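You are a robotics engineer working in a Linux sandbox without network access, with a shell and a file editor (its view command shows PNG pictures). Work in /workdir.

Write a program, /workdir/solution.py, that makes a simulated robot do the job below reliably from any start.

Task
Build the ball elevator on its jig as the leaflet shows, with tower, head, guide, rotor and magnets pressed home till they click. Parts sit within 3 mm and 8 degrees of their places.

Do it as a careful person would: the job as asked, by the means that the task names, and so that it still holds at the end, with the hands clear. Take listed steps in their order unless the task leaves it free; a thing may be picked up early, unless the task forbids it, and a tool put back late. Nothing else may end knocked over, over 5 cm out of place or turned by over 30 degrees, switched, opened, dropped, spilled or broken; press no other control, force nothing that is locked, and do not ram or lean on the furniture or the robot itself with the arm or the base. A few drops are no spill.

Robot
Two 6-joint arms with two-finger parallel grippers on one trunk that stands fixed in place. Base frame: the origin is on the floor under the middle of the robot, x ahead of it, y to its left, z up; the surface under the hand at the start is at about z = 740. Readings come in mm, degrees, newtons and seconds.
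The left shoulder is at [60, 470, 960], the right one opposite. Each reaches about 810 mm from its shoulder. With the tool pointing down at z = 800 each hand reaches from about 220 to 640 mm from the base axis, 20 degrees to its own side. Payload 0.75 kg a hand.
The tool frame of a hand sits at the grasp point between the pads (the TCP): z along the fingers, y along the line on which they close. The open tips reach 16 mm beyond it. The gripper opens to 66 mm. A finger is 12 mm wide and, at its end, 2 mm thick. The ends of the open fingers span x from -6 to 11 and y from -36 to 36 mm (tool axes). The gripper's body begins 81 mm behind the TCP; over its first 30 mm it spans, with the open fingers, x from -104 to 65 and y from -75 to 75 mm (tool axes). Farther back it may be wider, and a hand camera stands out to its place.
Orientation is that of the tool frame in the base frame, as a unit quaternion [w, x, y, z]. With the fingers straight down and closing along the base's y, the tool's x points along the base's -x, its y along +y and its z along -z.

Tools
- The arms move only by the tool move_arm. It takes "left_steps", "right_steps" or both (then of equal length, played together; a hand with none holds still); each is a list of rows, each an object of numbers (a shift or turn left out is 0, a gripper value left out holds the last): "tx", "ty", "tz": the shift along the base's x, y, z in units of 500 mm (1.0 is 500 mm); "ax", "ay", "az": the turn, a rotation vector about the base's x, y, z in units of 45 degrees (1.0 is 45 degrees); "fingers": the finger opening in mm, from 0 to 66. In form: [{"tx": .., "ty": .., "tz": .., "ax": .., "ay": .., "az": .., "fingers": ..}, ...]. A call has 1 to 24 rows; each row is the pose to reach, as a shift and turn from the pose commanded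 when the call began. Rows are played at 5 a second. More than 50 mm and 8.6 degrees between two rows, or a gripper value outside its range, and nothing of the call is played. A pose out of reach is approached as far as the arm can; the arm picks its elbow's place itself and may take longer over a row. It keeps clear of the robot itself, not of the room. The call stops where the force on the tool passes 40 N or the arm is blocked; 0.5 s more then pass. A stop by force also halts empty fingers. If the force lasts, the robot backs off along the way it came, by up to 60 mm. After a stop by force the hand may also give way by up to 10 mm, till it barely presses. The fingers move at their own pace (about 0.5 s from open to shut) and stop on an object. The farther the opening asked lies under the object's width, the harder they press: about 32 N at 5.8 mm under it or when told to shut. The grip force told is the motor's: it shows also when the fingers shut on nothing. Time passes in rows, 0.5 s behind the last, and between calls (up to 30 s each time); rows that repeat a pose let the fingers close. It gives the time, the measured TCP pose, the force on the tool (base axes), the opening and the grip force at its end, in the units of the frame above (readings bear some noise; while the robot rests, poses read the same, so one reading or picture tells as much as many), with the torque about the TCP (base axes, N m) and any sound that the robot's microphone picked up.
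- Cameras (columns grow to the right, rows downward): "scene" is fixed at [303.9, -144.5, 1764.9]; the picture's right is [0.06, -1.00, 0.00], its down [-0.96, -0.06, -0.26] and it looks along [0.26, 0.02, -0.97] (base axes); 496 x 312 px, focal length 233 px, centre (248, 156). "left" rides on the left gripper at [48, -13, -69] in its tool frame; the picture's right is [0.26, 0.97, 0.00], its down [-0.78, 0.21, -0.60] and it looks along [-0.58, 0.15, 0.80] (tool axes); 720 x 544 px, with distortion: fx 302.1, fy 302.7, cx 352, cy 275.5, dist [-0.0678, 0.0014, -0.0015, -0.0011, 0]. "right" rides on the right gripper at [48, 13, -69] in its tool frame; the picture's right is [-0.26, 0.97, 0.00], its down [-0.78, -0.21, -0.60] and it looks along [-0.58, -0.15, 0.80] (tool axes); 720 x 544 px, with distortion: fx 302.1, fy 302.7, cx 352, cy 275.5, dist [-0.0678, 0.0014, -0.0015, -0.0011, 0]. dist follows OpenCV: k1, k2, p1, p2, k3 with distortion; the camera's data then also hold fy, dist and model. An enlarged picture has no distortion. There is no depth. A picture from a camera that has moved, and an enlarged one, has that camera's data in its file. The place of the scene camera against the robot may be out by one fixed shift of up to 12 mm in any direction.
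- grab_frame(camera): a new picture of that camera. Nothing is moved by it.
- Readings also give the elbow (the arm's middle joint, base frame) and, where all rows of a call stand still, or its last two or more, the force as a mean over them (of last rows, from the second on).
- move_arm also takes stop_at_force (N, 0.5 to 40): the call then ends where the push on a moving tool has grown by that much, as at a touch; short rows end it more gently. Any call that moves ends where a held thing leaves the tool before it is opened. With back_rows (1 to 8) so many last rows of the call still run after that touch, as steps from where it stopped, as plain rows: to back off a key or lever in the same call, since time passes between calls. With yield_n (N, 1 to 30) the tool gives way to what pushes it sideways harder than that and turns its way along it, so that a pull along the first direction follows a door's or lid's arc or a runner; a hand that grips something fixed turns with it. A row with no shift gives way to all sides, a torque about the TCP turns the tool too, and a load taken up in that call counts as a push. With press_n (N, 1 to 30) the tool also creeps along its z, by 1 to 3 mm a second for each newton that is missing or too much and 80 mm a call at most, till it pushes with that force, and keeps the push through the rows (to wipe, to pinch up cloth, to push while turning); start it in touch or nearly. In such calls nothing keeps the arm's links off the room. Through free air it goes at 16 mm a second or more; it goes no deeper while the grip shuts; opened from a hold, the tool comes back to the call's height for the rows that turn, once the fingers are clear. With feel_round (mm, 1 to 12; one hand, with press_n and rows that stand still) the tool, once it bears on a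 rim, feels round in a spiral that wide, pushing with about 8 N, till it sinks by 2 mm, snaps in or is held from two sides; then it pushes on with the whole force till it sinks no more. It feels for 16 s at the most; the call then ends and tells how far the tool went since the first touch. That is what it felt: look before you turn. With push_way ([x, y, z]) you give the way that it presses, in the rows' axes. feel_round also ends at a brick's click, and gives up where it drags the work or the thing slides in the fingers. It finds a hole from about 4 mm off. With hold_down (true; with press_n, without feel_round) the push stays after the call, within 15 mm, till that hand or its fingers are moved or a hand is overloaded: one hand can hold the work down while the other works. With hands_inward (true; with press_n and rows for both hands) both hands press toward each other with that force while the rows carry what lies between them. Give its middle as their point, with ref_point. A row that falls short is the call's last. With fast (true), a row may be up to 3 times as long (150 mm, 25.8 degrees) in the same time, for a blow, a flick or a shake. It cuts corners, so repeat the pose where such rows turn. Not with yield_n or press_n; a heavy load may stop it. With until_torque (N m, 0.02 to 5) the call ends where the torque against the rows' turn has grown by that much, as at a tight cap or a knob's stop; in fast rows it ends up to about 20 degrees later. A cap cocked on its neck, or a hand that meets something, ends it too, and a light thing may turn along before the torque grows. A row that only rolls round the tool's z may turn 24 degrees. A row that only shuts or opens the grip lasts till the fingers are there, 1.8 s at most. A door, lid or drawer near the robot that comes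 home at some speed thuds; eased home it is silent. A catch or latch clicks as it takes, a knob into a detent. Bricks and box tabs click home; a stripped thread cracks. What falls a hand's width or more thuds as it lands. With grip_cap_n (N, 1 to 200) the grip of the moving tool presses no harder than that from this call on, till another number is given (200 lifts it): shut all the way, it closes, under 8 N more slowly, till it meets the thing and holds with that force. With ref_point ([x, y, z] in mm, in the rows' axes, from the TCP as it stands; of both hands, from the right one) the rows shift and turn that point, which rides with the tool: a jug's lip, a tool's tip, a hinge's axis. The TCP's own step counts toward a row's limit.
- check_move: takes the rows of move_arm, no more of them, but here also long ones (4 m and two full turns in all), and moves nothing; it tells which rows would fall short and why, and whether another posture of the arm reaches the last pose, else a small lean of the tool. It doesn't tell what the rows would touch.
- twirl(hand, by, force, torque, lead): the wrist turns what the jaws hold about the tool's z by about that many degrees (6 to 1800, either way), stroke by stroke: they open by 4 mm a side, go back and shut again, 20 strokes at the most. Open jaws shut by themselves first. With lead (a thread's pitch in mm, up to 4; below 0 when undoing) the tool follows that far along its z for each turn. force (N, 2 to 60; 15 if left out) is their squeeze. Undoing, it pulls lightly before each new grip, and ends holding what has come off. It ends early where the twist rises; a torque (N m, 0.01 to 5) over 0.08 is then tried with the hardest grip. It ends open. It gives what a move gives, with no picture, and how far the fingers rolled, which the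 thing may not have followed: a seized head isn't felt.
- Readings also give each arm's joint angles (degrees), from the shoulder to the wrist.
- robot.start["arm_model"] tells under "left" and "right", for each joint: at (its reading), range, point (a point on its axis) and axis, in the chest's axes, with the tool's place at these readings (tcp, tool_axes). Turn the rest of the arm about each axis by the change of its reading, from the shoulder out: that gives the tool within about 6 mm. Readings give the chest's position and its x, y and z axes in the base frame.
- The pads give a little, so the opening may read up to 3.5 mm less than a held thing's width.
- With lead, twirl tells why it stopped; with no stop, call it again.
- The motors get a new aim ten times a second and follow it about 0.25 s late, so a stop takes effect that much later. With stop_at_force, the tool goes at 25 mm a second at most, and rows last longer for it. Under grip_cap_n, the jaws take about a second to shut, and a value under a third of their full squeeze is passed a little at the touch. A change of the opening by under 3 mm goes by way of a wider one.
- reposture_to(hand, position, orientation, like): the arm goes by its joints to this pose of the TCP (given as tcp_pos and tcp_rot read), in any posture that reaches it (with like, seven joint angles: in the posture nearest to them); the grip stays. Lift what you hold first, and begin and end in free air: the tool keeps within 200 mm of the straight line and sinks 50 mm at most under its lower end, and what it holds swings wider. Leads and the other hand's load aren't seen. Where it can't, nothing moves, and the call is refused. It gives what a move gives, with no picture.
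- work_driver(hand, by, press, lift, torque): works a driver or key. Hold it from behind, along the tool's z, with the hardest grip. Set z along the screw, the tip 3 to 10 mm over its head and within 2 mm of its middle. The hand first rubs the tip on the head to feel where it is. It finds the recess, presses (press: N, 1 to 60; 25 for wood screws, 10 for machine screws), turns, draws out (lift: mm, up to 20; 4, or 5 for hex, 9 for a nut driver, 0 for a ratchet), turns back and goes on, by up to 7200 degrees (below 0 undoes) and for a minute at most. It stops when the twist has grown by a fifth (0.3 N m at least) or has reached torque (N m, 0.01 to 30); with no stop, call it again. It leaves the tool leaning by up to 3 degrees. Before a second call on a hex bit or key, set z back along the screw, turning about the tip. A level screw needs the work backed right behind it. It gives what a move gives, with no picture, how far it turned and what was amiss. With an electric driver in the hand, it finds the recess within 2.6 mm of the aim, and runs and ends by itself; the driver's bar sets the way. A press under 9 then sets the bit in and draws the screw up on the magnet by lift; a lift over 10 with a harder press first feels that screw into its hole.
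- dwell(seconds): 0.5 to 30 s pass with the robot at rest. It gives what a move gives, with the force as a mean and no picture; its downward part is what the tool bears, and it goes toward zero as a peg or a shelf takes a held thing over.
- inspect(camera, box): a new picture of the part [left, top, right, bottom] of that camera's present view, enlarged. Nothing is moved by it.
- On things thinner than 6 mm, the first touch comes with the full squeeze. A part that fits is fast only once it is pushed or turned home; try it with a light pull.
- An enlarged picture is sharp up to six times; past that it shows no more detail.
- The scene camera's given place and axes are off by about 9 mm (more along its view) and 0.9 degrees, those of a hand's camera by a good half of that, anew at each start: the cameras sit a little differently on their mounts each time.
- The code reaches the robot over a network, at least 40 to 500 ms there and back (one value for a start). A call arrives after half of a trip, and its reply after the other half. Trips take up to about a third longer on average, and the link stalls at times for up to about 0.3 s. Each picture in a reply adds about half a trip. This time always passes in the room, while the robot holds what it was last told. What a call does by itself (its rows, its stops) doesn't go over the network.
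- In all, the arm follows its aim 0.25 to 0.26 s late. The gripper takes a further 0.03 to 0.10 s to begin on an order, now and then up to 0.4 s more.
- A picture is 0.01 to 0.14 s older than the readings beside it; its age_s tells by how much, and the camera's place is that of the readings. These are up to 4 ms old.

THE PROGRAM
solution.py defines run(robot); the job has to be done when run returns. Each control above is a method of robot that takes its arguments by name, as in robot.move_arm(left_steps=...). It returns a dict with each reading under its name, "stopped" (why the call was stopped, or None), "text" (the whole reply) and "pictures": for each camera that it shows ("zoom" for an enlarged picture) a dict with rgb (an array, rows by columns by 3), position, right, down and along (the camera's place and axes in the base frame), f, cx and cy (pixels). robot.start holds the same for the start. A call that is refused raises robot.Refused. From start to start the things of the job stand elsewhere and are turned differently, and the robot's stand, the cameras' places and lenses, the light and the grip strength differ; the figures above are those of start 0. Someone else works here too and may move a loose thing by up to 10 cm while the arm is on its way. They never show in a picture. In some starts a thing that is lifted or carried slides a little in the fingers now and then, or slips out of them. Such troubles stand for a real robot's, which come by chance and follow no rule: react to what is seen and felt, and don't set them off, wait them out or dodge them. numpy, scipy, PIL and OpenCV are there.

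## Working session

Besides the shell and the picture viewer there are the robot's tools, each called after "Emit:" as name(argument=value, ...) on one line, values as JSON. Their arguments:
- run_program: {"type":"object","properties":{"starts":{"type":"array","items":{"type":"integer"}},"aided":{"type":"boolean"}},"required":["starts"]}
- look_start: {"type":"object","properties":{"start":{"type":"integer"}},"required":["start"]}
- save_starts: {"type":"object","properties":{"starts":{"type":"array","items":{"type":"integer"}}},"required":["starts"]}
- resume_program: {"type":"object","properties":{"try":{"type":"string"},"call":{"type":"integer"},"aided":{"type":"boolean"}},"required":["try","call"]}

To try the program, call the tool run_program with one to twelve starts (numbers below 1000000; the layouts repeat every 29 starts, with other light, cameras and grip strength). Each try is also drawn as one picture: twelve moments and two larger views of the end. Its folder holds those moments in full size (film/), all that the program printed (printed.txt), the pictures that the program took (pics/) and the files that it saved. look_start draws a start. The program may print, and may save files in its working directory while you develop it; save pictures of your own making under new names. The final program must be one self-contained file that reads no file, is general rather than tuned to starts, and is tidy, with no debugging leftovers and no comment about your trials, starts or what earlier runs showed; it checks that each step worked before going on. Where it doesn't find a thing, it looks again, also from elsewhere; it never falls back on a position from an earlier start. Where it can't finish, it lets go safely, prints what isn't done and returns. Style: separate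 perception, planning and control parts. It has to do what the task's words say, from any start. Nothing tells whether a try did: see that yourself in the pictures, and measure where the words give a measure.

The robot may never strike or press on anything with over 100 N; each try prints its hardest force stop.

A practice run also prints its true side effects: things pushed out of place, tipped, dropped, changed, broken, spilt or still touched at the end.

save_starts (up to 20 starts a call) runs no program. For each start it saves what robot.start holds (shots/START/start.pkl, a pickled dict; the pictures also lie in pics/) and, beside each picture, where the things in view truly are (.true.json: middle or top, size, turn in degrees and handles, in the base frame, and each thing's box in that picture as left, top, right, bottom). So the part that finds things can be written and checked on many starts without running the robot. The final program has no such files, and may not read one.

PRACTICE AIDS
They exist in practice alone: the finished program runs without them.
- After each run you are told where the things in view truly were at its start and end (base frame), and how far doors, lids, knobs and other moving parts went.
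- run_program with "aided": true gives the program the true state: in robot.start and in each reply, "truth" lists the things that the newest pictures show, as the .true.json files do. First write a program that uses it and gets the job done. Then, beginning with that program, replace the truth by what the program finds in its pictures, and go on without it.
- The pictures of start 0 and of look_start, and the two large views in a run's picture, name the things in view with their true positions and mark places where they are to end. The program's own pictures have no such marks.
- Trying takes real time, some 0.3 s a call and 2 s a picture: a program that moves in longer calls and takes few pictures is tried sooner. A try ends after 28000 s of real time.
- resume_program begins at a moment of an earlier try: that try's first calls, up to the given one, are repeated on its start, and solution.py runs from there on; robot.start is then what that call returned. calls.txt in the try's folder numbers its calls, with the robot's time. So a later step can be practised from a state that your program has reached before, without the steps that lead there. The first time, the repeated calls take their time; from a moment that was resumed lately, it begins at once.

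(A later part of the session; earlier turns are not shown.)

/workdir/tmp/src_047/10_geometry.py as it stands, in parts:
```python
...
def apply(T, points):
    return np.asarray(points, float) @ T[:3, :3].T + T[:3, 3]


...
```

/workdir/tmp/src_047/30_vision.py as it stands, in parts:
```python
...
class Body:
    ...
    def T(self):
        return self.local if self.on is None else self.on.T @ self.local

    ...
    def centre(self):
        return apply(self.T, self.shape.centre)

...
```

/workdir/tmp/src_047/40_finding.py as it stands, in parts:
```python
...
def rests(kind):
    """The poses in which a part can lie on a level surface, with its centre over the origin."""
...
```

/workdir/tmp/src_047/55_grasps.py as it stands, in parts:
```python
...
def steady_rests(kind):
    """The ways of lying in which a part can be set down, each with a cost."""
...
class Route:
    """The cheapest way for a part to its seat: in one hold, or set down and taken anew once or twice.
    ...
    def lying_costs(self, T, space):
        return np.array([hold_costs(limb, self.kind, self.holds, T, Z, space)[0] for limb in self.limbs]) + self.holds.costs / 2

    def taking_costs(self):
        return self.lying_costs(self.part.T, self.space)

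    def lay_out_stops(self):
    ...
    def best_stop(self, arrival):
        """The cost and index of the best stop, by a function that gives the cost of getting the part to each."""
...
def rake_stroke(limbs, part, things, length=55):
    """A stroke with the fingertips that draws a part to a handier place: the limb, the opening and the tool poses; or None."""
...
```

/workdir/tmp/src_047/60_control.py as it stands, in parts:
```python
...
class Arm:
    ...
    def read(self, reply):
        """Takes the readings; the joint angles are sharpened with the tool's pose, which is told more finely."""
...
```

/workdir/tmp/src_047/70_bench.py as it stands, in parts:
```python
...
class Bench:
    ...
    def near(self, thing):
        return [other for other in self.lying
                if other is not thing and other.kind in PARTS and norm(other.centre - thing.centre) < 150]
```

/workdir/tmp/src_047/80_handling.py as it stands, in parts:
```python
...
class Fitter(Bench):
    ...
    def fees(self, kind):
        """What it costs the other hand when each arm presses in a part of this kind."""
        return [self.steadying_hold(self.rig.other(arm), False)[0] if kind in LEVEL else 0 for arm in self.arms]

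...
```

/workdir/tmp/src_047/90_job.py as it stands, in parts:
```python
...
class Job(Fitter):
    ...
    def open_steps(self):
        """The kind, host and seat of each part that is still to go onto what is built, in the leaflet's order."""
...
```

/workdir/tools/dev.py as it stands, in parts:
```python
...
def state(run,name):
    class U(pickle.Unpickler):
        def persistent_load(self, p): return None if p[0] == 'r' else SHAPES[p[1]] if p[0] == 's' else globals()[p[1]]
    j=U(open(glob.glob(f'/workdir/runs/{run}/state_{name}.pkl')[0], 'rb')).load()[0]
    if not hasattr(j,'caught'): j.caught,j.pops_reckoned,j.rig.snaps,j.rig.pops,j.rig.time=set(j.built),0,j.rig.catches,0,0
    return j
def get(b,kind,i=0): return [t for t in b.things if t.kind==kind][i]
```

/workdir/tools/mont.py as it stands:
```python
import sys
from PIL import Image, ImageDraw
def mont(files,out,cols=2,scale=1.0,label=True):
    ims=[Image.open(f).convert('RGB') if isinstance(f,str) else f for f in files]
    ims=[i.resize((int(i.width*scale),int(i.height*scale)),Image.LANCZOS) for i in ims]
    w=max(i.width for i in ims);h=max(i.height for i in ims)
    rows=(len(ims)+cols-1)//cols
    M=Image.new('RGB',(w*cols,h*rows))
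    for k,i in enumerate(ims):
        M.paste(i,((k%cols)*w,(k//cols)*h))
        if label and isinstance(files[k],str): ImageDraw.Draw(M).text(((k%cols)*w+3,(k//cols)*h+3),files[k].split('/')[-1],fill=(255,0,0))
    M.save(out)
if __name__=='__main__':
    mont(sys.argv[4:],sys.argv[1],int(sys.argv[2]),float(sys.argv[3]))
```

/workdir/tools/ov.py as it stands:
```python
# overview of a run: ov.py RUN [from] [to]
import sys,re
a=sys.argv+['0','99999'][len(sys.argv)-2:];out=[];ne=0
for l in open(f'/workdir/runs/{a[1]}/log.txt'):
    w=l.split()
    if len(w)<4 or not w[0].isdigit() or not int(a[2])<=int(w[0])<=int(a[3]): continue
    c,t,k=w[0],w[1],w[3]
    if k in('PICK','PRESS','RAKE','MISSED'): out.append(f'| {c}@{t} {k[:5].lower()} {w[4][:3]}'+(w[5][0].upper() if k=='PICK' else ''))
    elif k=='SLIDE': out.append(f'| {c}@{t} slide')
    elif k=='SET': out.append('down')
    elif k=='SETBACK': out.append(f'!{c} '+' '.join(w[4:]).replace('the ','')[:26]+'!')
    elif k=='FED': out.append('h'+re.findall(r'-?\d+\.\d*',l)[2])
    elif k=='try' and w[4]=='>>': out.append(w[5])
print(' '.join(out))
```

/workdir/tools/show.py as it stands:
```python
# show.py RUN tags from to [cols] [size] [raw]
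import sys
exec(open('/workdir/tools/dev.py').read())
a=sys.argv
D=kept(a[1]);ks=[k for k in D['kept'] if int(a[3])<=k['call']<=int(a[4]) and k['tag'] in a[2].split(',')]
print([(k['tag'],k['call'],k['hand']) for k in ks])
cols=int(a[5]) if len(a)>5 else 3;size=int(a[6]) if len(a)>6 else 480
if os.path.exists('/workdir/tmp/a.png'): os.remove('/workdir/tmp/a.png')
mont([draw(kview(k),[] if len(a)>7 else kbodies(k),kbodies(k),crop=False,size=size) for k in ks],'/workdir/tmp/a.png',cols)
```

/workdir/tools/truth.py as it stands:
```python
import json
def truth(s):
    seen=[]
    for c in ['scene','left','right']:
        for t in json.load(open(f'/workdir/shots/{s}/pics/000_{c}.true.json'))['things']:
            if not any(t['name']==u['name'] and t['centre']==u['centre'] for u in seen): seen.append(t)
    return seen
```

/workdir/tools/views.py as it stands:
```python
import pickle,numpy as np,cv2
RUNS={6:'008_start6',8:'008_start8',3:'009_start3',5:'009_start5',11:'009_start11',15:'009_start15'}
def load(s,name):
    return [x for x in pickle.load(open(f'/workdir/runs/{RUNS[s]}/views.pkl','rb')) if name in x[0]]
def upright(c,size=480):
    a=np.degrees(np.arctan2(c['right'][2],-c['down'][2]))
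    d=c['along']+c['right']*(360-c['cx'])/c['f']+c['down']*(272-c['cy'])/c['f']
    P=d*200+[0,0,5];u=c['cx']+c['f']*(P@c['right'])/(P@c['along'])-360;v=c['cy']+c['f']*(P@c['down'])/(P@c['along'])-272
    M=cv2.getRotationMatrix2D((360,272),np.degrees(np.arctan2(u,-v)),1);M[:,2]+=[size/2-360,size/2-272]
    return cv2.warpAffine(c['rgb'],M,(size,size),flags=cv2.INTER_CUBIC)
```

```bash
cd /workdir && export OMP_NUM_THREADS=1; cat > tmp/g1.py <<'E'
exec(open('/workdir/tools/dev.py').read())
for run,c in (('047_start29',513),('047_start43',542)):
    j=state(run,c);kind,host,seat=j.open_steps()[0];p=get(j,'guide')
    r=Route(j.limbs,p,j.lying,host,seat,j.fees(kind))
    t=r.taking_costs();print(run,p.T,p.centre,apply(p.T,p.shape.corners)[:,2].min(),'\ntake',t.min(1),np.isfinite(t).sum(1),'seat',r.at_seat.min(1),np.isfinite(r.at_seat).sum(1))
    print('free',r.lying_costs(p.T,None).min(1),[ (s,i,r.holds.widths[i],t[s,i].round(1)) for s,i in zip(*np.nonzero(np.isfinite(t)))][:10])
    print(r.best_stop(lambda:(r.at_stops+t).min((1,2))),len(r.stops),np.unique(np.array(r.stops)[:,:2,3].round(-2),axis=0),[(x.kind,x.centre.round()) for x in j.near(p)],rake_stroke(j.limbs,p,j.lying) is None)
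E
timeout 200 python3 tmp/g1.py; grep -h "guide" runs/047_start29/log.txt | head -4 | cut -c1-150;  grep -h "guide" runs/047_start43/log.txt | head -4| cut -c1-150; python3 tools/show.py 047_start36 line 600 605 2 | tail -1
```

```text
047_start29 [[   0.84    0.47   -0.29  616.61]
 [  -0.11    0.66    0.74 -174.64]
 [   0.54   -0.59    0.6   749.41]
 [   0.      0.      0.      1.  ]] [ 601.75 -179.05  751.96] 738.3499483310936 
take [inf inf] [0 0] seat [1.08 0.48] [ 8 45]
free [ inf 3.71] []
(np.float64(inf), np.int64(0)) 240 [[ 300.    0.]
 [ 300.  200.]
 [ 300.  300.]
 [ 400. -300.]
 [ 400.    0.]
 [ 400.  200.]
 [ 400.  300.]] [] True
047_start43 [[ -0.85  -0.42   0.31 406.22]
 [  0.38  -0.91  -0.17  99.73]
 [  0.35  -0.03   0.94 752.79]
 [  0.     0.     0.     1.  ]] [420.79 105.52 751.77] 742.5517268186264 
take [0.54  inf] [20  0] seat [3.19 0.48] [20 39]
free [0.54  inf] [(np.int64(0), np.int64(2), np.float64(13.3), np.float64(0.9)), (np.int64(0), np.int64(4), np.float64(13.3), np.float64(0.8)), (np.int64(0), np.int64(6), np.float64(13.3), np.float64(0.7)), (np.int64(0), np.int64(8), np.float64(13.3), np.float64(0.7)), (np.int64(0), np.int64(9), np.float64(13.3), np.float64(0.9)), (np.int64(0), np.int64(10), np.float64(13.3), np.float64(1.1)), (np.int64(0), np.int64(11), np.float64(13.3), np.float64(1.8)), (np.int64(0), np.int64(40), np.float64(13.3), np.float64(1.0)), (np.int64(0), np.int64(41), np.float64(13.3), np.float64(1.1)), (np.int64(0), np.int64(43), np.float64(13.3), np.float64(0.9))]
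(np.float64(inf), np.int64(0)) 240 [[ 300.    0.]
 [ 400. -300.]
 [ 400.    0.]
 [ 400.  200.]
 [ 500.   -0.]] [] True
  78   190   17    try guide 0.28 False False
  96   230   26    try guide 0.91 False False
 102   245   27    poses guide [0.91 0.1  0.05 0.02]
 102   245   27 pinpoint guide 0.91 [1.5, 20.0] [ 617.44 -175.51  751.11] rise 1.40
  80   160   16    try guide 0.14 False False
  98   199   31    try guide 0.19 False False
 107   220   37    try guide 0.91 False False
 113   231   38    poses guide [0.89 0.06 0.01 0.  ]
[('line', 604, 'right'), ('line', 604, 'right')]
```

View /workdir/tmp/a.png

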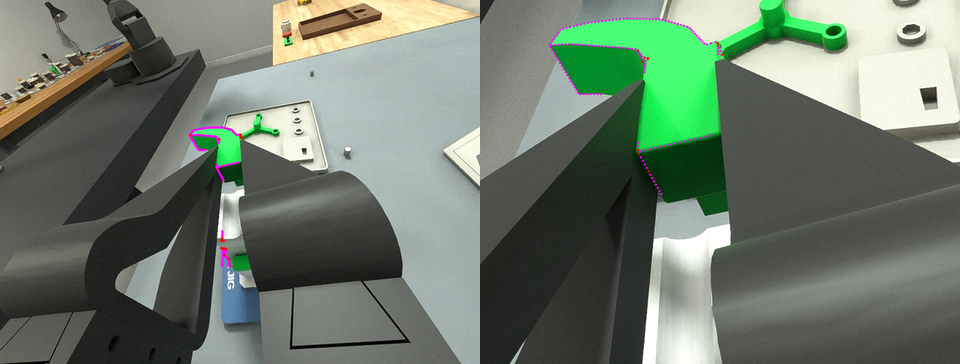

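```bash
cd /workdir && export OMP_NUM_THREADS=1; sed -n 130,281p src/70_bench.py; grep -n "def mean_support" -A6 src/*.py; grep -h "guide" runs/047_start29/log.txt | sed -n 5,9p | cut -c1-150; cat > tmp/g2.py <<'E'
exec(open('/workdir/tools/dev.py').read())
j=state('047_start43',542);kind,host,seat=j.open_steps()[0];p=get(j,'guide')
r=Route(j.limbs,p,j.lying,host,seat,j.fees(kind));t=r.taking_costs();f=lambda a:[np.flatnonzero(np.isfinite(x)) for x in a]
print('take',f(t),'\nseat',f(r.at_seat));print(np.unique(r.holds.costs,return_counts=True))
r.lay_out_stops();print([(T[2,:3],c) for T,c in steady_rests('guide')])
A=r.at_stops.reshape(5,-1,12,2,len(t[0]))
for k in range(A.shape[1]): print(k,f([A[:,k].min((0,1,2))]))
print([T[2,:3] for T in rests('guide')])
E
timeout 200 python3 tmp/g2.py
```

```text
            return False
        self.map.note(view, self.jig, T, traces)
        self.map.solve(keep_open=True)
        return True

    def spot_jig(self, arm, around):
        for step, aside in ((0 * X, 0), (0 * X, 60), (100 * X, -40), (-100 * X, 40), (120 * Y, 0), (-120 * Y, 0)):
            if self.sight_jig(self.view(arm, around + step, 220, self.towards(arm, around + step, 72, aside), 400), True):
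                return
        raise Setback("the jig can't be found")

    def locate_jig(self):
        """Finds the jig anew, from high up."""
        self.margin = 70.0
        try:
            self.spot_jig(self.nearest_arm(self.jig.centre), self.jig.centre)
            for arm, aside in itertools.product(self.arms, (45, -45)):
                self.sight_jig(self.view(arm, self.jig.centre, 115, self.towards(arm, self.jig.centre, 55, aside), 280))
        finally:
            self.margin = 22.0
            self.map.solve()
        log("jig at", self.jig.T[:2, 3], turn_of(self.jig.T)[2])

    def nearest_arm(self, point):
        """The arm that suits a look at this point: a free one, and then the nearer one."""
        return min(self.arms, key=lambda arm: norm(arm.limb.shoulder - point) + 1000 * (arm.held is not None))

    def missing(self):
        kinds = [thing.kind for thing in self.things]
        return [kind for kind in dict.fromkeys(PARTS) if kinds.count(kind) < PARTS.count(kind)]

    def sweep(self, aside=0.0):
        """Views that together cover the table."""
        views, middle = [], next((thing.centre[1] for thing in self.things if thing.kind == "table"), -20)
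        for arm in self.arms:
            for x, y in ((590, 90), (340, 90), (340, 290), (590, 290), (580, 470), (340, 460)):
                target = np.array([x, y * SIDE[arm.hand] + middle, TABLE])
                with suppress(Setback):
                    views.append(self.view(arm, target, 165, self.towards(arm, target, 72, aside), 300))
            self.go(arm, PARKED)
        return views

    def survey(self):
        """Finds the leaflet, the table, the trays and then the parts."""
        back = np.array([760, -40, TABLE + 90])
        self.things.append(find_leaflet([self.view(arm, back, None, self.towards(arm, back, 35, 20 * SIDE[arm.hand]), 520)
                                         for arm in reversed(self.arms)]))
        views = self.sweep()
        self.things += find_furniture(views)
        self.margin = 45.0
        self.follow_clues(views)
        self.search()
        self.margin = 22.0

    def search(self):
        """Looks all over the table for the missing parts."""
        for aside in (40, -40):
            if self.missing():
                self.follow_clues(self.sweep(aside))

    def search_near(self, point):
        arm, place = self.nearest_arm(point), np.r_[point[:2], TABLE]
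        if self.missing():
            self.follow_clues([self.view(arm, place, 165, self.towards(arm, place, 68, aside), 300) for aside in (0, 70, -70)])

    def forget(self, thing):
        self.things = [other for other in self.things if thing not in other.chain()]
        self.map.drop(thing)

    def lose(self, thing):
        """Forgets a part that isn't where it was, and looks for it."""
        self.forget(thing)
        self.search_near(thing.centre)

    def find_again(self, part):
        if not self.pinpoint(part):
            self.lose(part)

    def follow_clues(self, views):
        """Takes a close look at each place where these views show something unknown, till all parts are found."""
        clues, puzzles = Clues(views, self.lying), []
        while self.missing() and len(puzzles) < 6:
            place, mark = clues.take()
            log("clue", place, mark)
            if mark < 0.22:
                break
            thing = self.identify(place, unusual=len(self.missing()) < 2)
            if thing is None:
                puzzles.append(place)
            else:
                clues.explain(thing)
        for place, aside in itertools.product(puzzles[:3], (50, -50)):
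            if self.missing():
                self.identify(place, aside, unusual=True)

    def identify(self, place, aside=0.0, unusual=False):
        """The missing part that lies at this place, if any; it joins the known things."""
        arm = self.nearest_arm(place)
        try:
            wide = self.view(arm, place, 115, self.towards(arm, place, 68, aside), 240)
        except Setback:
            return None
        close, found = self.rig.look(arm, place, 48), []
        keep("wide", wide, place=place), keep("close", close, place=place)
        green = green_middle(wide, place)
        for kind in self.missing():
            shape = SHAPES[kind]
            spot, reach = (green, 0.4 * shape.radius + 5) if shape.colour == "green" else (place, 0.9 * shape.radius + 5)
            if spot is not None:
                view = wide if shape.radius > 35 else close
                score, thing = guesses(view, kind, spot, self.things, reach, unusual)[0]
                taken = any(other.distance(apply(thing.T, (shape.skin + shape.centre) / 2)).min() < 0
                            for other in self.things if other.kind in PARTS)
                log("   try", kind, score, looks_like(view, thing), taken)
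                if score > 0.45 and not taken and (shape.colour == "green" or looks_like(view, thing)):
                    found.append((score - 0.3 * (kind == "magnet"), thing))
        for _, thing in sorted(found, key=first, reverse=True)[:2]:
            self.things.append(thing)
            if self.pinpoint(thing):
                return thing
            self.things.remove(thing)
        return None

    def pinpoint(self, thing):
        """Looks at a loose part from three sides and settles its pose; tells whether it is there."""
        arm, views = self.nearest_arm(thing.centre), []
        for elevation, aside in ((72, 0), (50, 65), (50, -65)):
            with suppress(Setback):
                direction = self.towards(arm, thing.centre, elevation, aside)
                views.append(self.view(arm, thing.centre, thing.shape.radius + 12, direction, 170 + thing.shape.radius, 30))
        if not views:
            return False
        score, T = best_pose(views, thing, self.things)
        resting, *spreads = at_rest(thing.kind, T, self.things)
        log("pinpoint", thing.kind, score, spreads, resting[:3, 3], "rise", resting[2, 3] - T[2, 3])
        for view in views:
            keep("pin", view, Thing(thing.kind, T))
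        if score < SURE[thing.kind]:
            return False
        thing.local = resting
        self.map.add(thing, *spreads)
        for view in views:
            seen = Thing(thing.kind, T)
            traces, _ = fit([(view, seen)], [seen], [Tie(seen, (1, 1))], (1.2, 0.7), self.near(thing), 150)
            self.map.note(view, thing, seen.T, traces)
        self.map.solve()
        return True

    def near(self, thing):
        return [other for other in self.lying
                if other is not thing and other.kind in PARTS and norm(other.centre - thing.centre) < 150]

src/40_finding.py:132:def mean_support(traces):
src/40_finding.py-133-    traces = [trace for trace in traces if len(trace) >= 8]
src/40_finding.py-134-    return sum(trace.support() * len(trace) for trace in traces) / max(1, sum(map(len, traces)))
src/40_finding.py-135-
src/40_finding.py-136-
src/40_finding.py-137-def total_support(views, body):
src/40_finding.py-138-    traces = [trace for trace in (Trace(view, body) for view in views) if len(trace) >= 8]
 513  1038   81 SETBACK the guide can't be reached
 534  1096   84 SETBACK the guide can't be reached
 554  1146   88 SETBACK the guide can't be reached
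 574  1194   91 SETBACK the guide can't be reached
 594  1244   95 SETBACK the guide can't be reached
take [array([  2,   4,   6,   8,   9,  10,  11,  40,  41,  43,  45,  47,  49,  51, 202, 204, 206, 267, 269, 271]), array([], dtype=int64)] 
seat [array([ 53,  55,  57,  59,  61,  96,  98, 100, 102, 107, 109, 111, 113, 117, 119, 144, 146, 152, 154, 156]), array([  0,   1,   2,   3,   4,   5,   6,   7,   8,  42,  44,  45,  46,  47,  48,  49,  50,  51,  53,  55,  57,  58,  59,  60,  97,  98,  99, 100, 102, 107, 109, 111, 112, 120, 143, 145, 153, 154,
       156])]
(array([0. , 2. , 2.5, 4. , 7. ]), array([52, 52, 56, 40, 72]))
[(array([-0.5 ,  0.86, -0.  ]), np.float64(0.8680765565040031)), (array([ 0.61, -0.79,  0.  ]), np.float64(1.009589783086734)), (array([-0.41,  0.71,  0.57]), np.float64(1.834462410613185)), (array([-0.,  0., -1.]), np.float64(0.37909597756582214)), (array([-0., -1.,  0.]), np.float64(1.4480588018593543))]
0 [array([  0,   1,   3,   5,   7,  12,  13,  23,  24,  25,  26,  27,  28,  37,  38,  42,  44,  46,  48,  50,  53,  55,  57,  59,  60,  61,  62,  63,  64,  65,  66,  67,  68,  69,  70,  71,  72,  73,
        74,  75,  76,  77,  78,  79,  80,  81,  82,  83,  84,  85,  86,  87,  88,  89,  90,  91,  92,  93,  94,  95,  96,  98, 100, 107, 109, 110, 111, 112, 113, 114, 115, 116, 117, 118, 119, 120,
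       121, 122, 123, 124, 125, 126, 127, 128, 129, 130, 131, 132, 133, 134, 135, 136, 137, 138, 139, 140, 141, 142, 143, 144, 145, 146, 147, 148, 149, 150, 151, 152, 154, 156, 160, 161, 164, 165,
       166, 167, 168, 169, 170, 171, 172, 173, 174, 175, 176, 177, 178, 179, 180, 181, 182, 183, 184, 185, 186, 187, 188, 189, 190, 191, 192, 193, 194, 198, 201, 203, 205, 207, 208, 209, 210, 211,
       212, 213, 214, 215, 216, 217, 219, 220, 221, 222, 224, 226, 227, 228, 229, 230, 231, 232, 233, 234, 235, 236, 237, 238, 239, 240, 241, 242, 243, 244, 245, 247, 249, 250, 251, 252, 253, 254,
       256, 257, 258, 259, 260, 261, 262, 263, 264, 266, 268, 270])]
1 [array([  0,   1,   3,   5,   7,  12,  13,  23,  24,  25,  26,  27,  28,  37,  38,  42,  44,  46,  48,  50,  53,  55,  57,  59,  60,  61,  62,  63,  64,  65,  66,  67,  68,  69,  70,  71,  72,  73,
        74,  75,  76,  77,  78,  79,  80,  81,  82,  83,  84,  85,  86,  87,  88,  89,  90,  91,  92,  93,  94,  95,  96,  98, 100, 107, 109, 110, 111, 112, 113, 114, 115, 116, 117, 118, 119, 120,
       121, 122, 123, 124, 125, 126, 127, 128, 129, 130, 131, 132, 133, 134, 135, 136, 137, 138, 139, 140, 141, 142, 143, 144, 145, 146, 147, 148, 149, 150, 151, 152, 154, 156, 160, 161, 165, 166,
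       167, 168, 169, 170, 171, 172, 173, 174, 175, 176, 177, 178, 179, 180, 181, 182, 183, 184, 185, 186, 187, 188, 189, 190, 191, 192, 193, 194, 198, 201, 203, 205, 207, 208, 209, 210, 211, 212,
       213, 214, 215, 216, 217, 218, 219, 220, 221, 222, 224, 226, 227, 228, 229, 230, 231, 232, 233, 234, 235, 236, 237, 238, 239, 240, 241, 242, 243, 244, 245, 247, 249, 250, 251, 252, 253, 254,
       255, 256, 257, 258, 259, 260, 261, 262, 263, 264, 266, 268, 270])]
2 [array([  0,   1,   3,   5,   7,  12,  13,  23,  24,  25,  26,  27,  28,  37,  38,  42,  44,  46,  48,  50,  53,  55,  57,  59,  60,  61,  62,  63,  64,  65,  66,  67,  68,  69,  70,  71,  72,  73,
        74,  75,  76,  77,  78,  79,  80,  81,  82,  83,  84,  85,  86,  87,  88,  89,  90,  91,  92,  93,  94,  95,  96,  98, 100, 107, 109, 110, 111, 112, 113, 114, 115, 116, 117, 118, 119, 120,
       121, 122, 123, 124, 125, 126, 127, 128, 129, 130, 131, 132, 133, 134, 135, 136, 137, 138, 139, 140, 141, 142, 143, 144, 145, 146, 147, 148, 149, 150, 151, 152, 154, 156, 160, 161, 164, 165,
       166, 167, 168, 169, 170, 171, 172, 173, 174, 175, 176, 177, 178, 179, 180, 181, 182, 183, 184, 185, 186, 187, 188, 189, 190, 191, 192, 193, 194, 198, 201, 203, 205, 207, 208, 209, 210, 211,
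       212, 213, 214, 215, 216, 217, 218, 219, 220, 221, 222, 224, 226, 227, 228, 229, 230, 231, 232, 233, 234, 235, 238, 239, 240, 241, 242, 243, 244, 245, 247, 249, 250, 251, 252, 253, 254, 255,
       256, 257, 258, 259, 260, 261, 262, 263, 264, 266, 268, 270])]
3 [array([  0,   1,   3,   5,   7,  12,  13,  23,  24,  25,  26,  27,  28,  37,  38,  42,  44,  46,  48,  50,  53,  55,  57,  59,  60,  61,  62,  63,  64,  65,  66,  67,  68,  69,  71,  72,  73,  74,
        75,  76,  77,  78,  79,  80,  81,  82,  83,  84,  85,  86,  87,  88,  89,  90,  91,  92,  93,  94,  95,  96,  98, 100, 107, 109, 110, 111, 112, 113, 114, 115, 116, 117, 118, 119, 120, 121,
       122, 123, 124, 125, 126, 127, 128, 129, 130, 131, 132, 133, 134, 135, 136, 137, 138, 139, 140, 141, 142, 143, 144, 145, 146, 147, 148, 149, 150, 151, 152, 154, 156, 160, 161, 164, 165, 166,
       167, 168, 169, 170, 171, 172, 173, 174, 175, 176, 177, 178, 179, 180, 181, 182, 183, 184, 185, 186, 187, 188, 189, 190, 191, 192, 193, 194, 198, 201, 203, 205, 207, 208, 209, 210, 211, 212,
       213, 214, 215, 216, 217, 218, 219, 220, 221, 222, 224, 226, 227, 228, 229, 230, 231, 232, 233, 234, 235, 236, 237, 238, 239, 240, 241, 242, 243, 244, 245, 247, 249, 250, 251, 252, 253, 254,
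       255, 256, 257, 258, 259, 260, 261, 262, 263, 264, 266, 268, 270])]
[array([0.09, 0.24, 0.97]), array([0.32, 0.  , 0.95]), array([ 0.48, -0.23,  0.84]), array([ 0.55, -0.5 ,  0.67]), array([-0.41,  0.71,  0.57]), array([ 0.51, -0.67,  0.54]), array([-0.97,  0.  ,  0.26]), array([-0.5 ,  0.86, -0.  ]), array([ 0.61, -0.79,  0.  ]), array([-1.,  0.,  0.]), array([-0., -1.,  0.]), array([-0.,  0., -1.])]
```

```bash
cd /workdir && for s in 33 34 35 37 39 41 46; do echo "== $s"; awk '($4=="audit"||$4=="PRESS"||$4=="PICK")' runs/047_start$s/log.txt | awk '{ if ($4=="audit") { s=""; for(i=6;i<=NF;i++) if($i=="hea"||$i=="tow"||$i=="gui") s=s" "substr($i,1,1)$(i+2)","$(i+3); if (s ~ /hz/) printf "%s[%s]%s; ", $1,$5, s} else if ($4=="PRESS") printf "PRESS-%s ", $5; else if ($5=="magnet"||$5=="rotor"||$5=="guide") printf "%s ", $5}'; echo; done; python3 tools/ov.py 047_start46 | grep -i -A14 "PICK motor" | cut -c1-150 | head -24
```

```text
== 33
490[2] hz0.4,0.4/1 tz0.1,0.3/1; guide 527[3] gz-0.2,0.4/1 hz0.3,0.3/1 tz0.0,0.2/1; rotor rotor 620[4] gz-0.2,0.6/1 hz0.4,0.4/1 tz-0.1,0.2/0; magnet magnet 720[4] gz-0.3,0.7/1 hz0.6,0.7/2 tz0.1,0.2/0; 735[4] gz-0.1,0.4/1 hz0.6,0.6/2 tz0.2,0.2/1; magnet 936[3] gz-1.1,1.2/6 hz0.2,0.9/2 tz1.5,1.6/4; 944[3] gz0.1,0.5/1 hz2.1,2.2/9 tz1.4,1.4/5; PRESS-head 986[4] gz-0.2,0.4/1 hz1.8,2.0/7 tz0.1,0.2/1; PRESS-head 1016[4] gz-0.1,0.6/1 hz0.8,0.8/1 tz0.1,0.2/1; magnet 1081[5] gz-0.0,0.6/1 hz0.9,0.9/3 tz0.1,0.2/1; PRESS-head 1111[5] gz-0.2,0.4/1 hz0.4,0.5/1 tz0.0,0.2/1; magnet magnet 1206[6] gz-0.2,0.5/1 hz0.5,0.5/1 tz-0.0,0.2/1; magnet magnet 1459[6] gz-0.2,0.2/1 hz0.7,0.7/1 tz0.3,0.3/1; 
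== 34
508[2] tz0.0,0.1/0 hz0.2,0.2/0; guide guide 579[3] tz-0.1,0.1/1 gz-0.2,0.3/1 hz0.2,0.2/0; rotor 639[4] tz0.1,0.2/1 gz-0.3,0.4/1 hz0.3,0.3/0; magnet magnet magnet magnet magnet magnet magnet 876[5] tz0.0,0.1/1 gz-0.4,0.5/1 hz1.1,1.2/3; PRESS-head 907[5] tz-0.1,0.1/1 gz-0.4,0.5/1 hz0.6,0.6/1; magnet 971[6] tz0.1,0.1/1 gz-0.4,0.5/1 hz0.6,0.6/1; magnet 1037[7] tz0.0,0.1/1 gz-0.3,0.4/1 hz0.7,0.7/1; 1047[7] tz0.0,0.1/0 gz0.0,0.3/1 hz0.6,0.6/1; 
== 35
PRESS-tower 567[2] tz0.0,0.1/0 hz0.6,0.6/1; guide guide 659[3] tz-0.2,0.2/1 hz0.5,0.5/1 gz-0.1,0.5/0; rotor rotor 750[4] tz0.2,0.2/0 hz0.4,0.5/1 gz-0.2,0.5/1; magnet magnet 928[3] tz0.1,0.1/1 hz2.4,2.5/8 gz-0.2,0.5/1; PRESS-head 974[2] tz0.0,0.2/1 hz0.9,1.0/3 gz0.7,1.0/2; PRESS-head 1005[3] tz0.0,0.1/0 hz0.4,0.4/1 gz0.2,0.6/2; PRESS-rotor 1049[4] tz0.1,0.1/0 hz0.3,0.4/1 gz-0.1,0.3/0; magnet 1136[4] tz-0.0,0.0/1 hz1.0,1.1/4 gz-0.0,0.3/1; PRESS-head 1180[3] tz0.0,0.2/1 hz0.3,0.3/0 gz0.2,0.6/1; PRESS-tower 1201[4] tz0.1,0.1/1 hz0.4,0.4/0 gz0.1,0.5/1; magnet 1261[5] tz0.0,0.0/1 hz0.4,0.4/1 gz-0.2,0.6/1; magnet magnet 1351[6] tz-0.0,0.1/1 hz0.4,0.5/1 gz-0.2,0.5/1; magnet magnet 1443[7] tz0.1,0.1/1 hz0.4,0.5/0 gz0.0,0.2/1; 1456[7] tz0.1,0.1/0 hz0.4,0.5/1 gz0.1,0.2/2; 
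== 37
673[2] tz0.0,0.0/1 hz0.3,0.3/0; guide 713[3] gz-0.0,0.6/1 tz0.2,0.2/1 hz0.2,0.3/0; rotor 777[4] gz-0.1,0.6/1 tz0.2,0.3/1 hz0.2,0.3/0; magnet magnet 987[4] gz-0.1,0.2/1 tz-0.0,0.0/1 hz2.3,2.4/9; PRESS-head 1033[4] gz-0.1,0.5/1 tz-0.1,0.1/1 hz0.8,0.8/3; magnet 1098[5] gz-0.1,0.5/1 tz0.0,0.1/1 hz1.0,1.0/3; PRESS-head 1127[5] gz-0.4,0.7/1 tz0.2,0.3/1 hz0.4,0.4/1; magnet 1190[6] gz-0.1,0.5/1 tz0.1,0.2/1 hz0.6,0.6/1; magnet 1253[7] gz-0.1,0.5/1 tz0.2,0.2/1 hz0.6,0.6/1; 1265[7] gz-0.0,0.4/0 tz0.1,0.1/1 hz0.6,0.7/1; 
== 39
472[2] tz-0.1,0.1/1 hz0.1,0.3/1; guide guide 572[1] gz0.1,1.8/3 tz0.1,0.2/1 hz0.3,0.4/0; 587[1] gz-2.4,3.4/14 tz0.1,0.1/1 hz0.1,0.2/0; PRESS-head 640[2] tz0.1,0.1/1 hz0.1,0.1/0; guide 715[3] tz0.2,0.2/1 hz0.1,0.1/0 gz-0.1,0.4/1; rotor 779[4] tz0.1,0.2/1 hz0.3,0.3/0 gz-0.2,0.4/1; magnet 837[5] tz0.2,0.2/1 hz0.3,0.3/0 gz-0.2,0.4/1; magnet 896[6] tz0.2,0.2/1 hz0.3,0.4/0 gz-0.2,0.4/1; magnet magnet 984[7] tz0.1,0.1/1 hz0.3,0.4/0 gz-0.2,0.4/1; 996[7] tz0.2,0.2/1 hz0.4,0.4/0 gz0.1,0.2/0; 
== 41
598[2] hz0.9,1.0/0 tz0.0,0.2/1; guide guide 675[3] gz-0.7,2.4/1 hz1.1,1.1/0 tz0.2,0.2/1; PRESS-guide 705[3] gz-0.1,0.7/0 hz0.2,0.2/0 tz0.1,0.2/1; rotor 763[4] gz-0.1,0.2/1 hz0.2,0.4/0 tz0.1,0.2/1; magnet 824[5] gz-0.1,0.4/1 hz0.4,0.4/0 tz0.1,0.2/1; magnet 862[5] gz-0.2,0.5/1 hz0.5,0.5/0 tz-0.1,0.2/1; magnet 937[6] gz-0.1,0.3/1 hz0.3,0.4/0 tz0.1,0.2/1; magnet magnet 1137[6] gz-0.2,0.4/1 hz0.3,0.4/0 tz0.2,0.2/1; 1302[6] gz-0.2,0.4/1 hz0.3,0.3/0 tz0.3,0.4/1; magnet 
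== 46
575[2] hz0.7,0.7/1 tz-0.1,0.1/0; guide guide 653[3] gz0.1,0.9/2 hz0.8,0.9/1 tz0.2,0.2/0; rotor 716[4] gz-0.3,0.5/1 hz0.9,0.9/1 tz0.2,0.3/1; magnet 778[5] gz-0.4,0.4/1 hz0.9,1.0/3 tz0.2,0.2/1; magnet 853[6] gz-0.3,0.4/1 hz0.9,1.0/3 tz0.2,0.3/1; magnet 915[7] gz-0.3,0.4/1 hz0.9,1.0/3 tz0.2,0.2/1; 928[7] gz0.1,0.4/0 hz0.9,0.9/3 tz0.2,0.2/0; 
```

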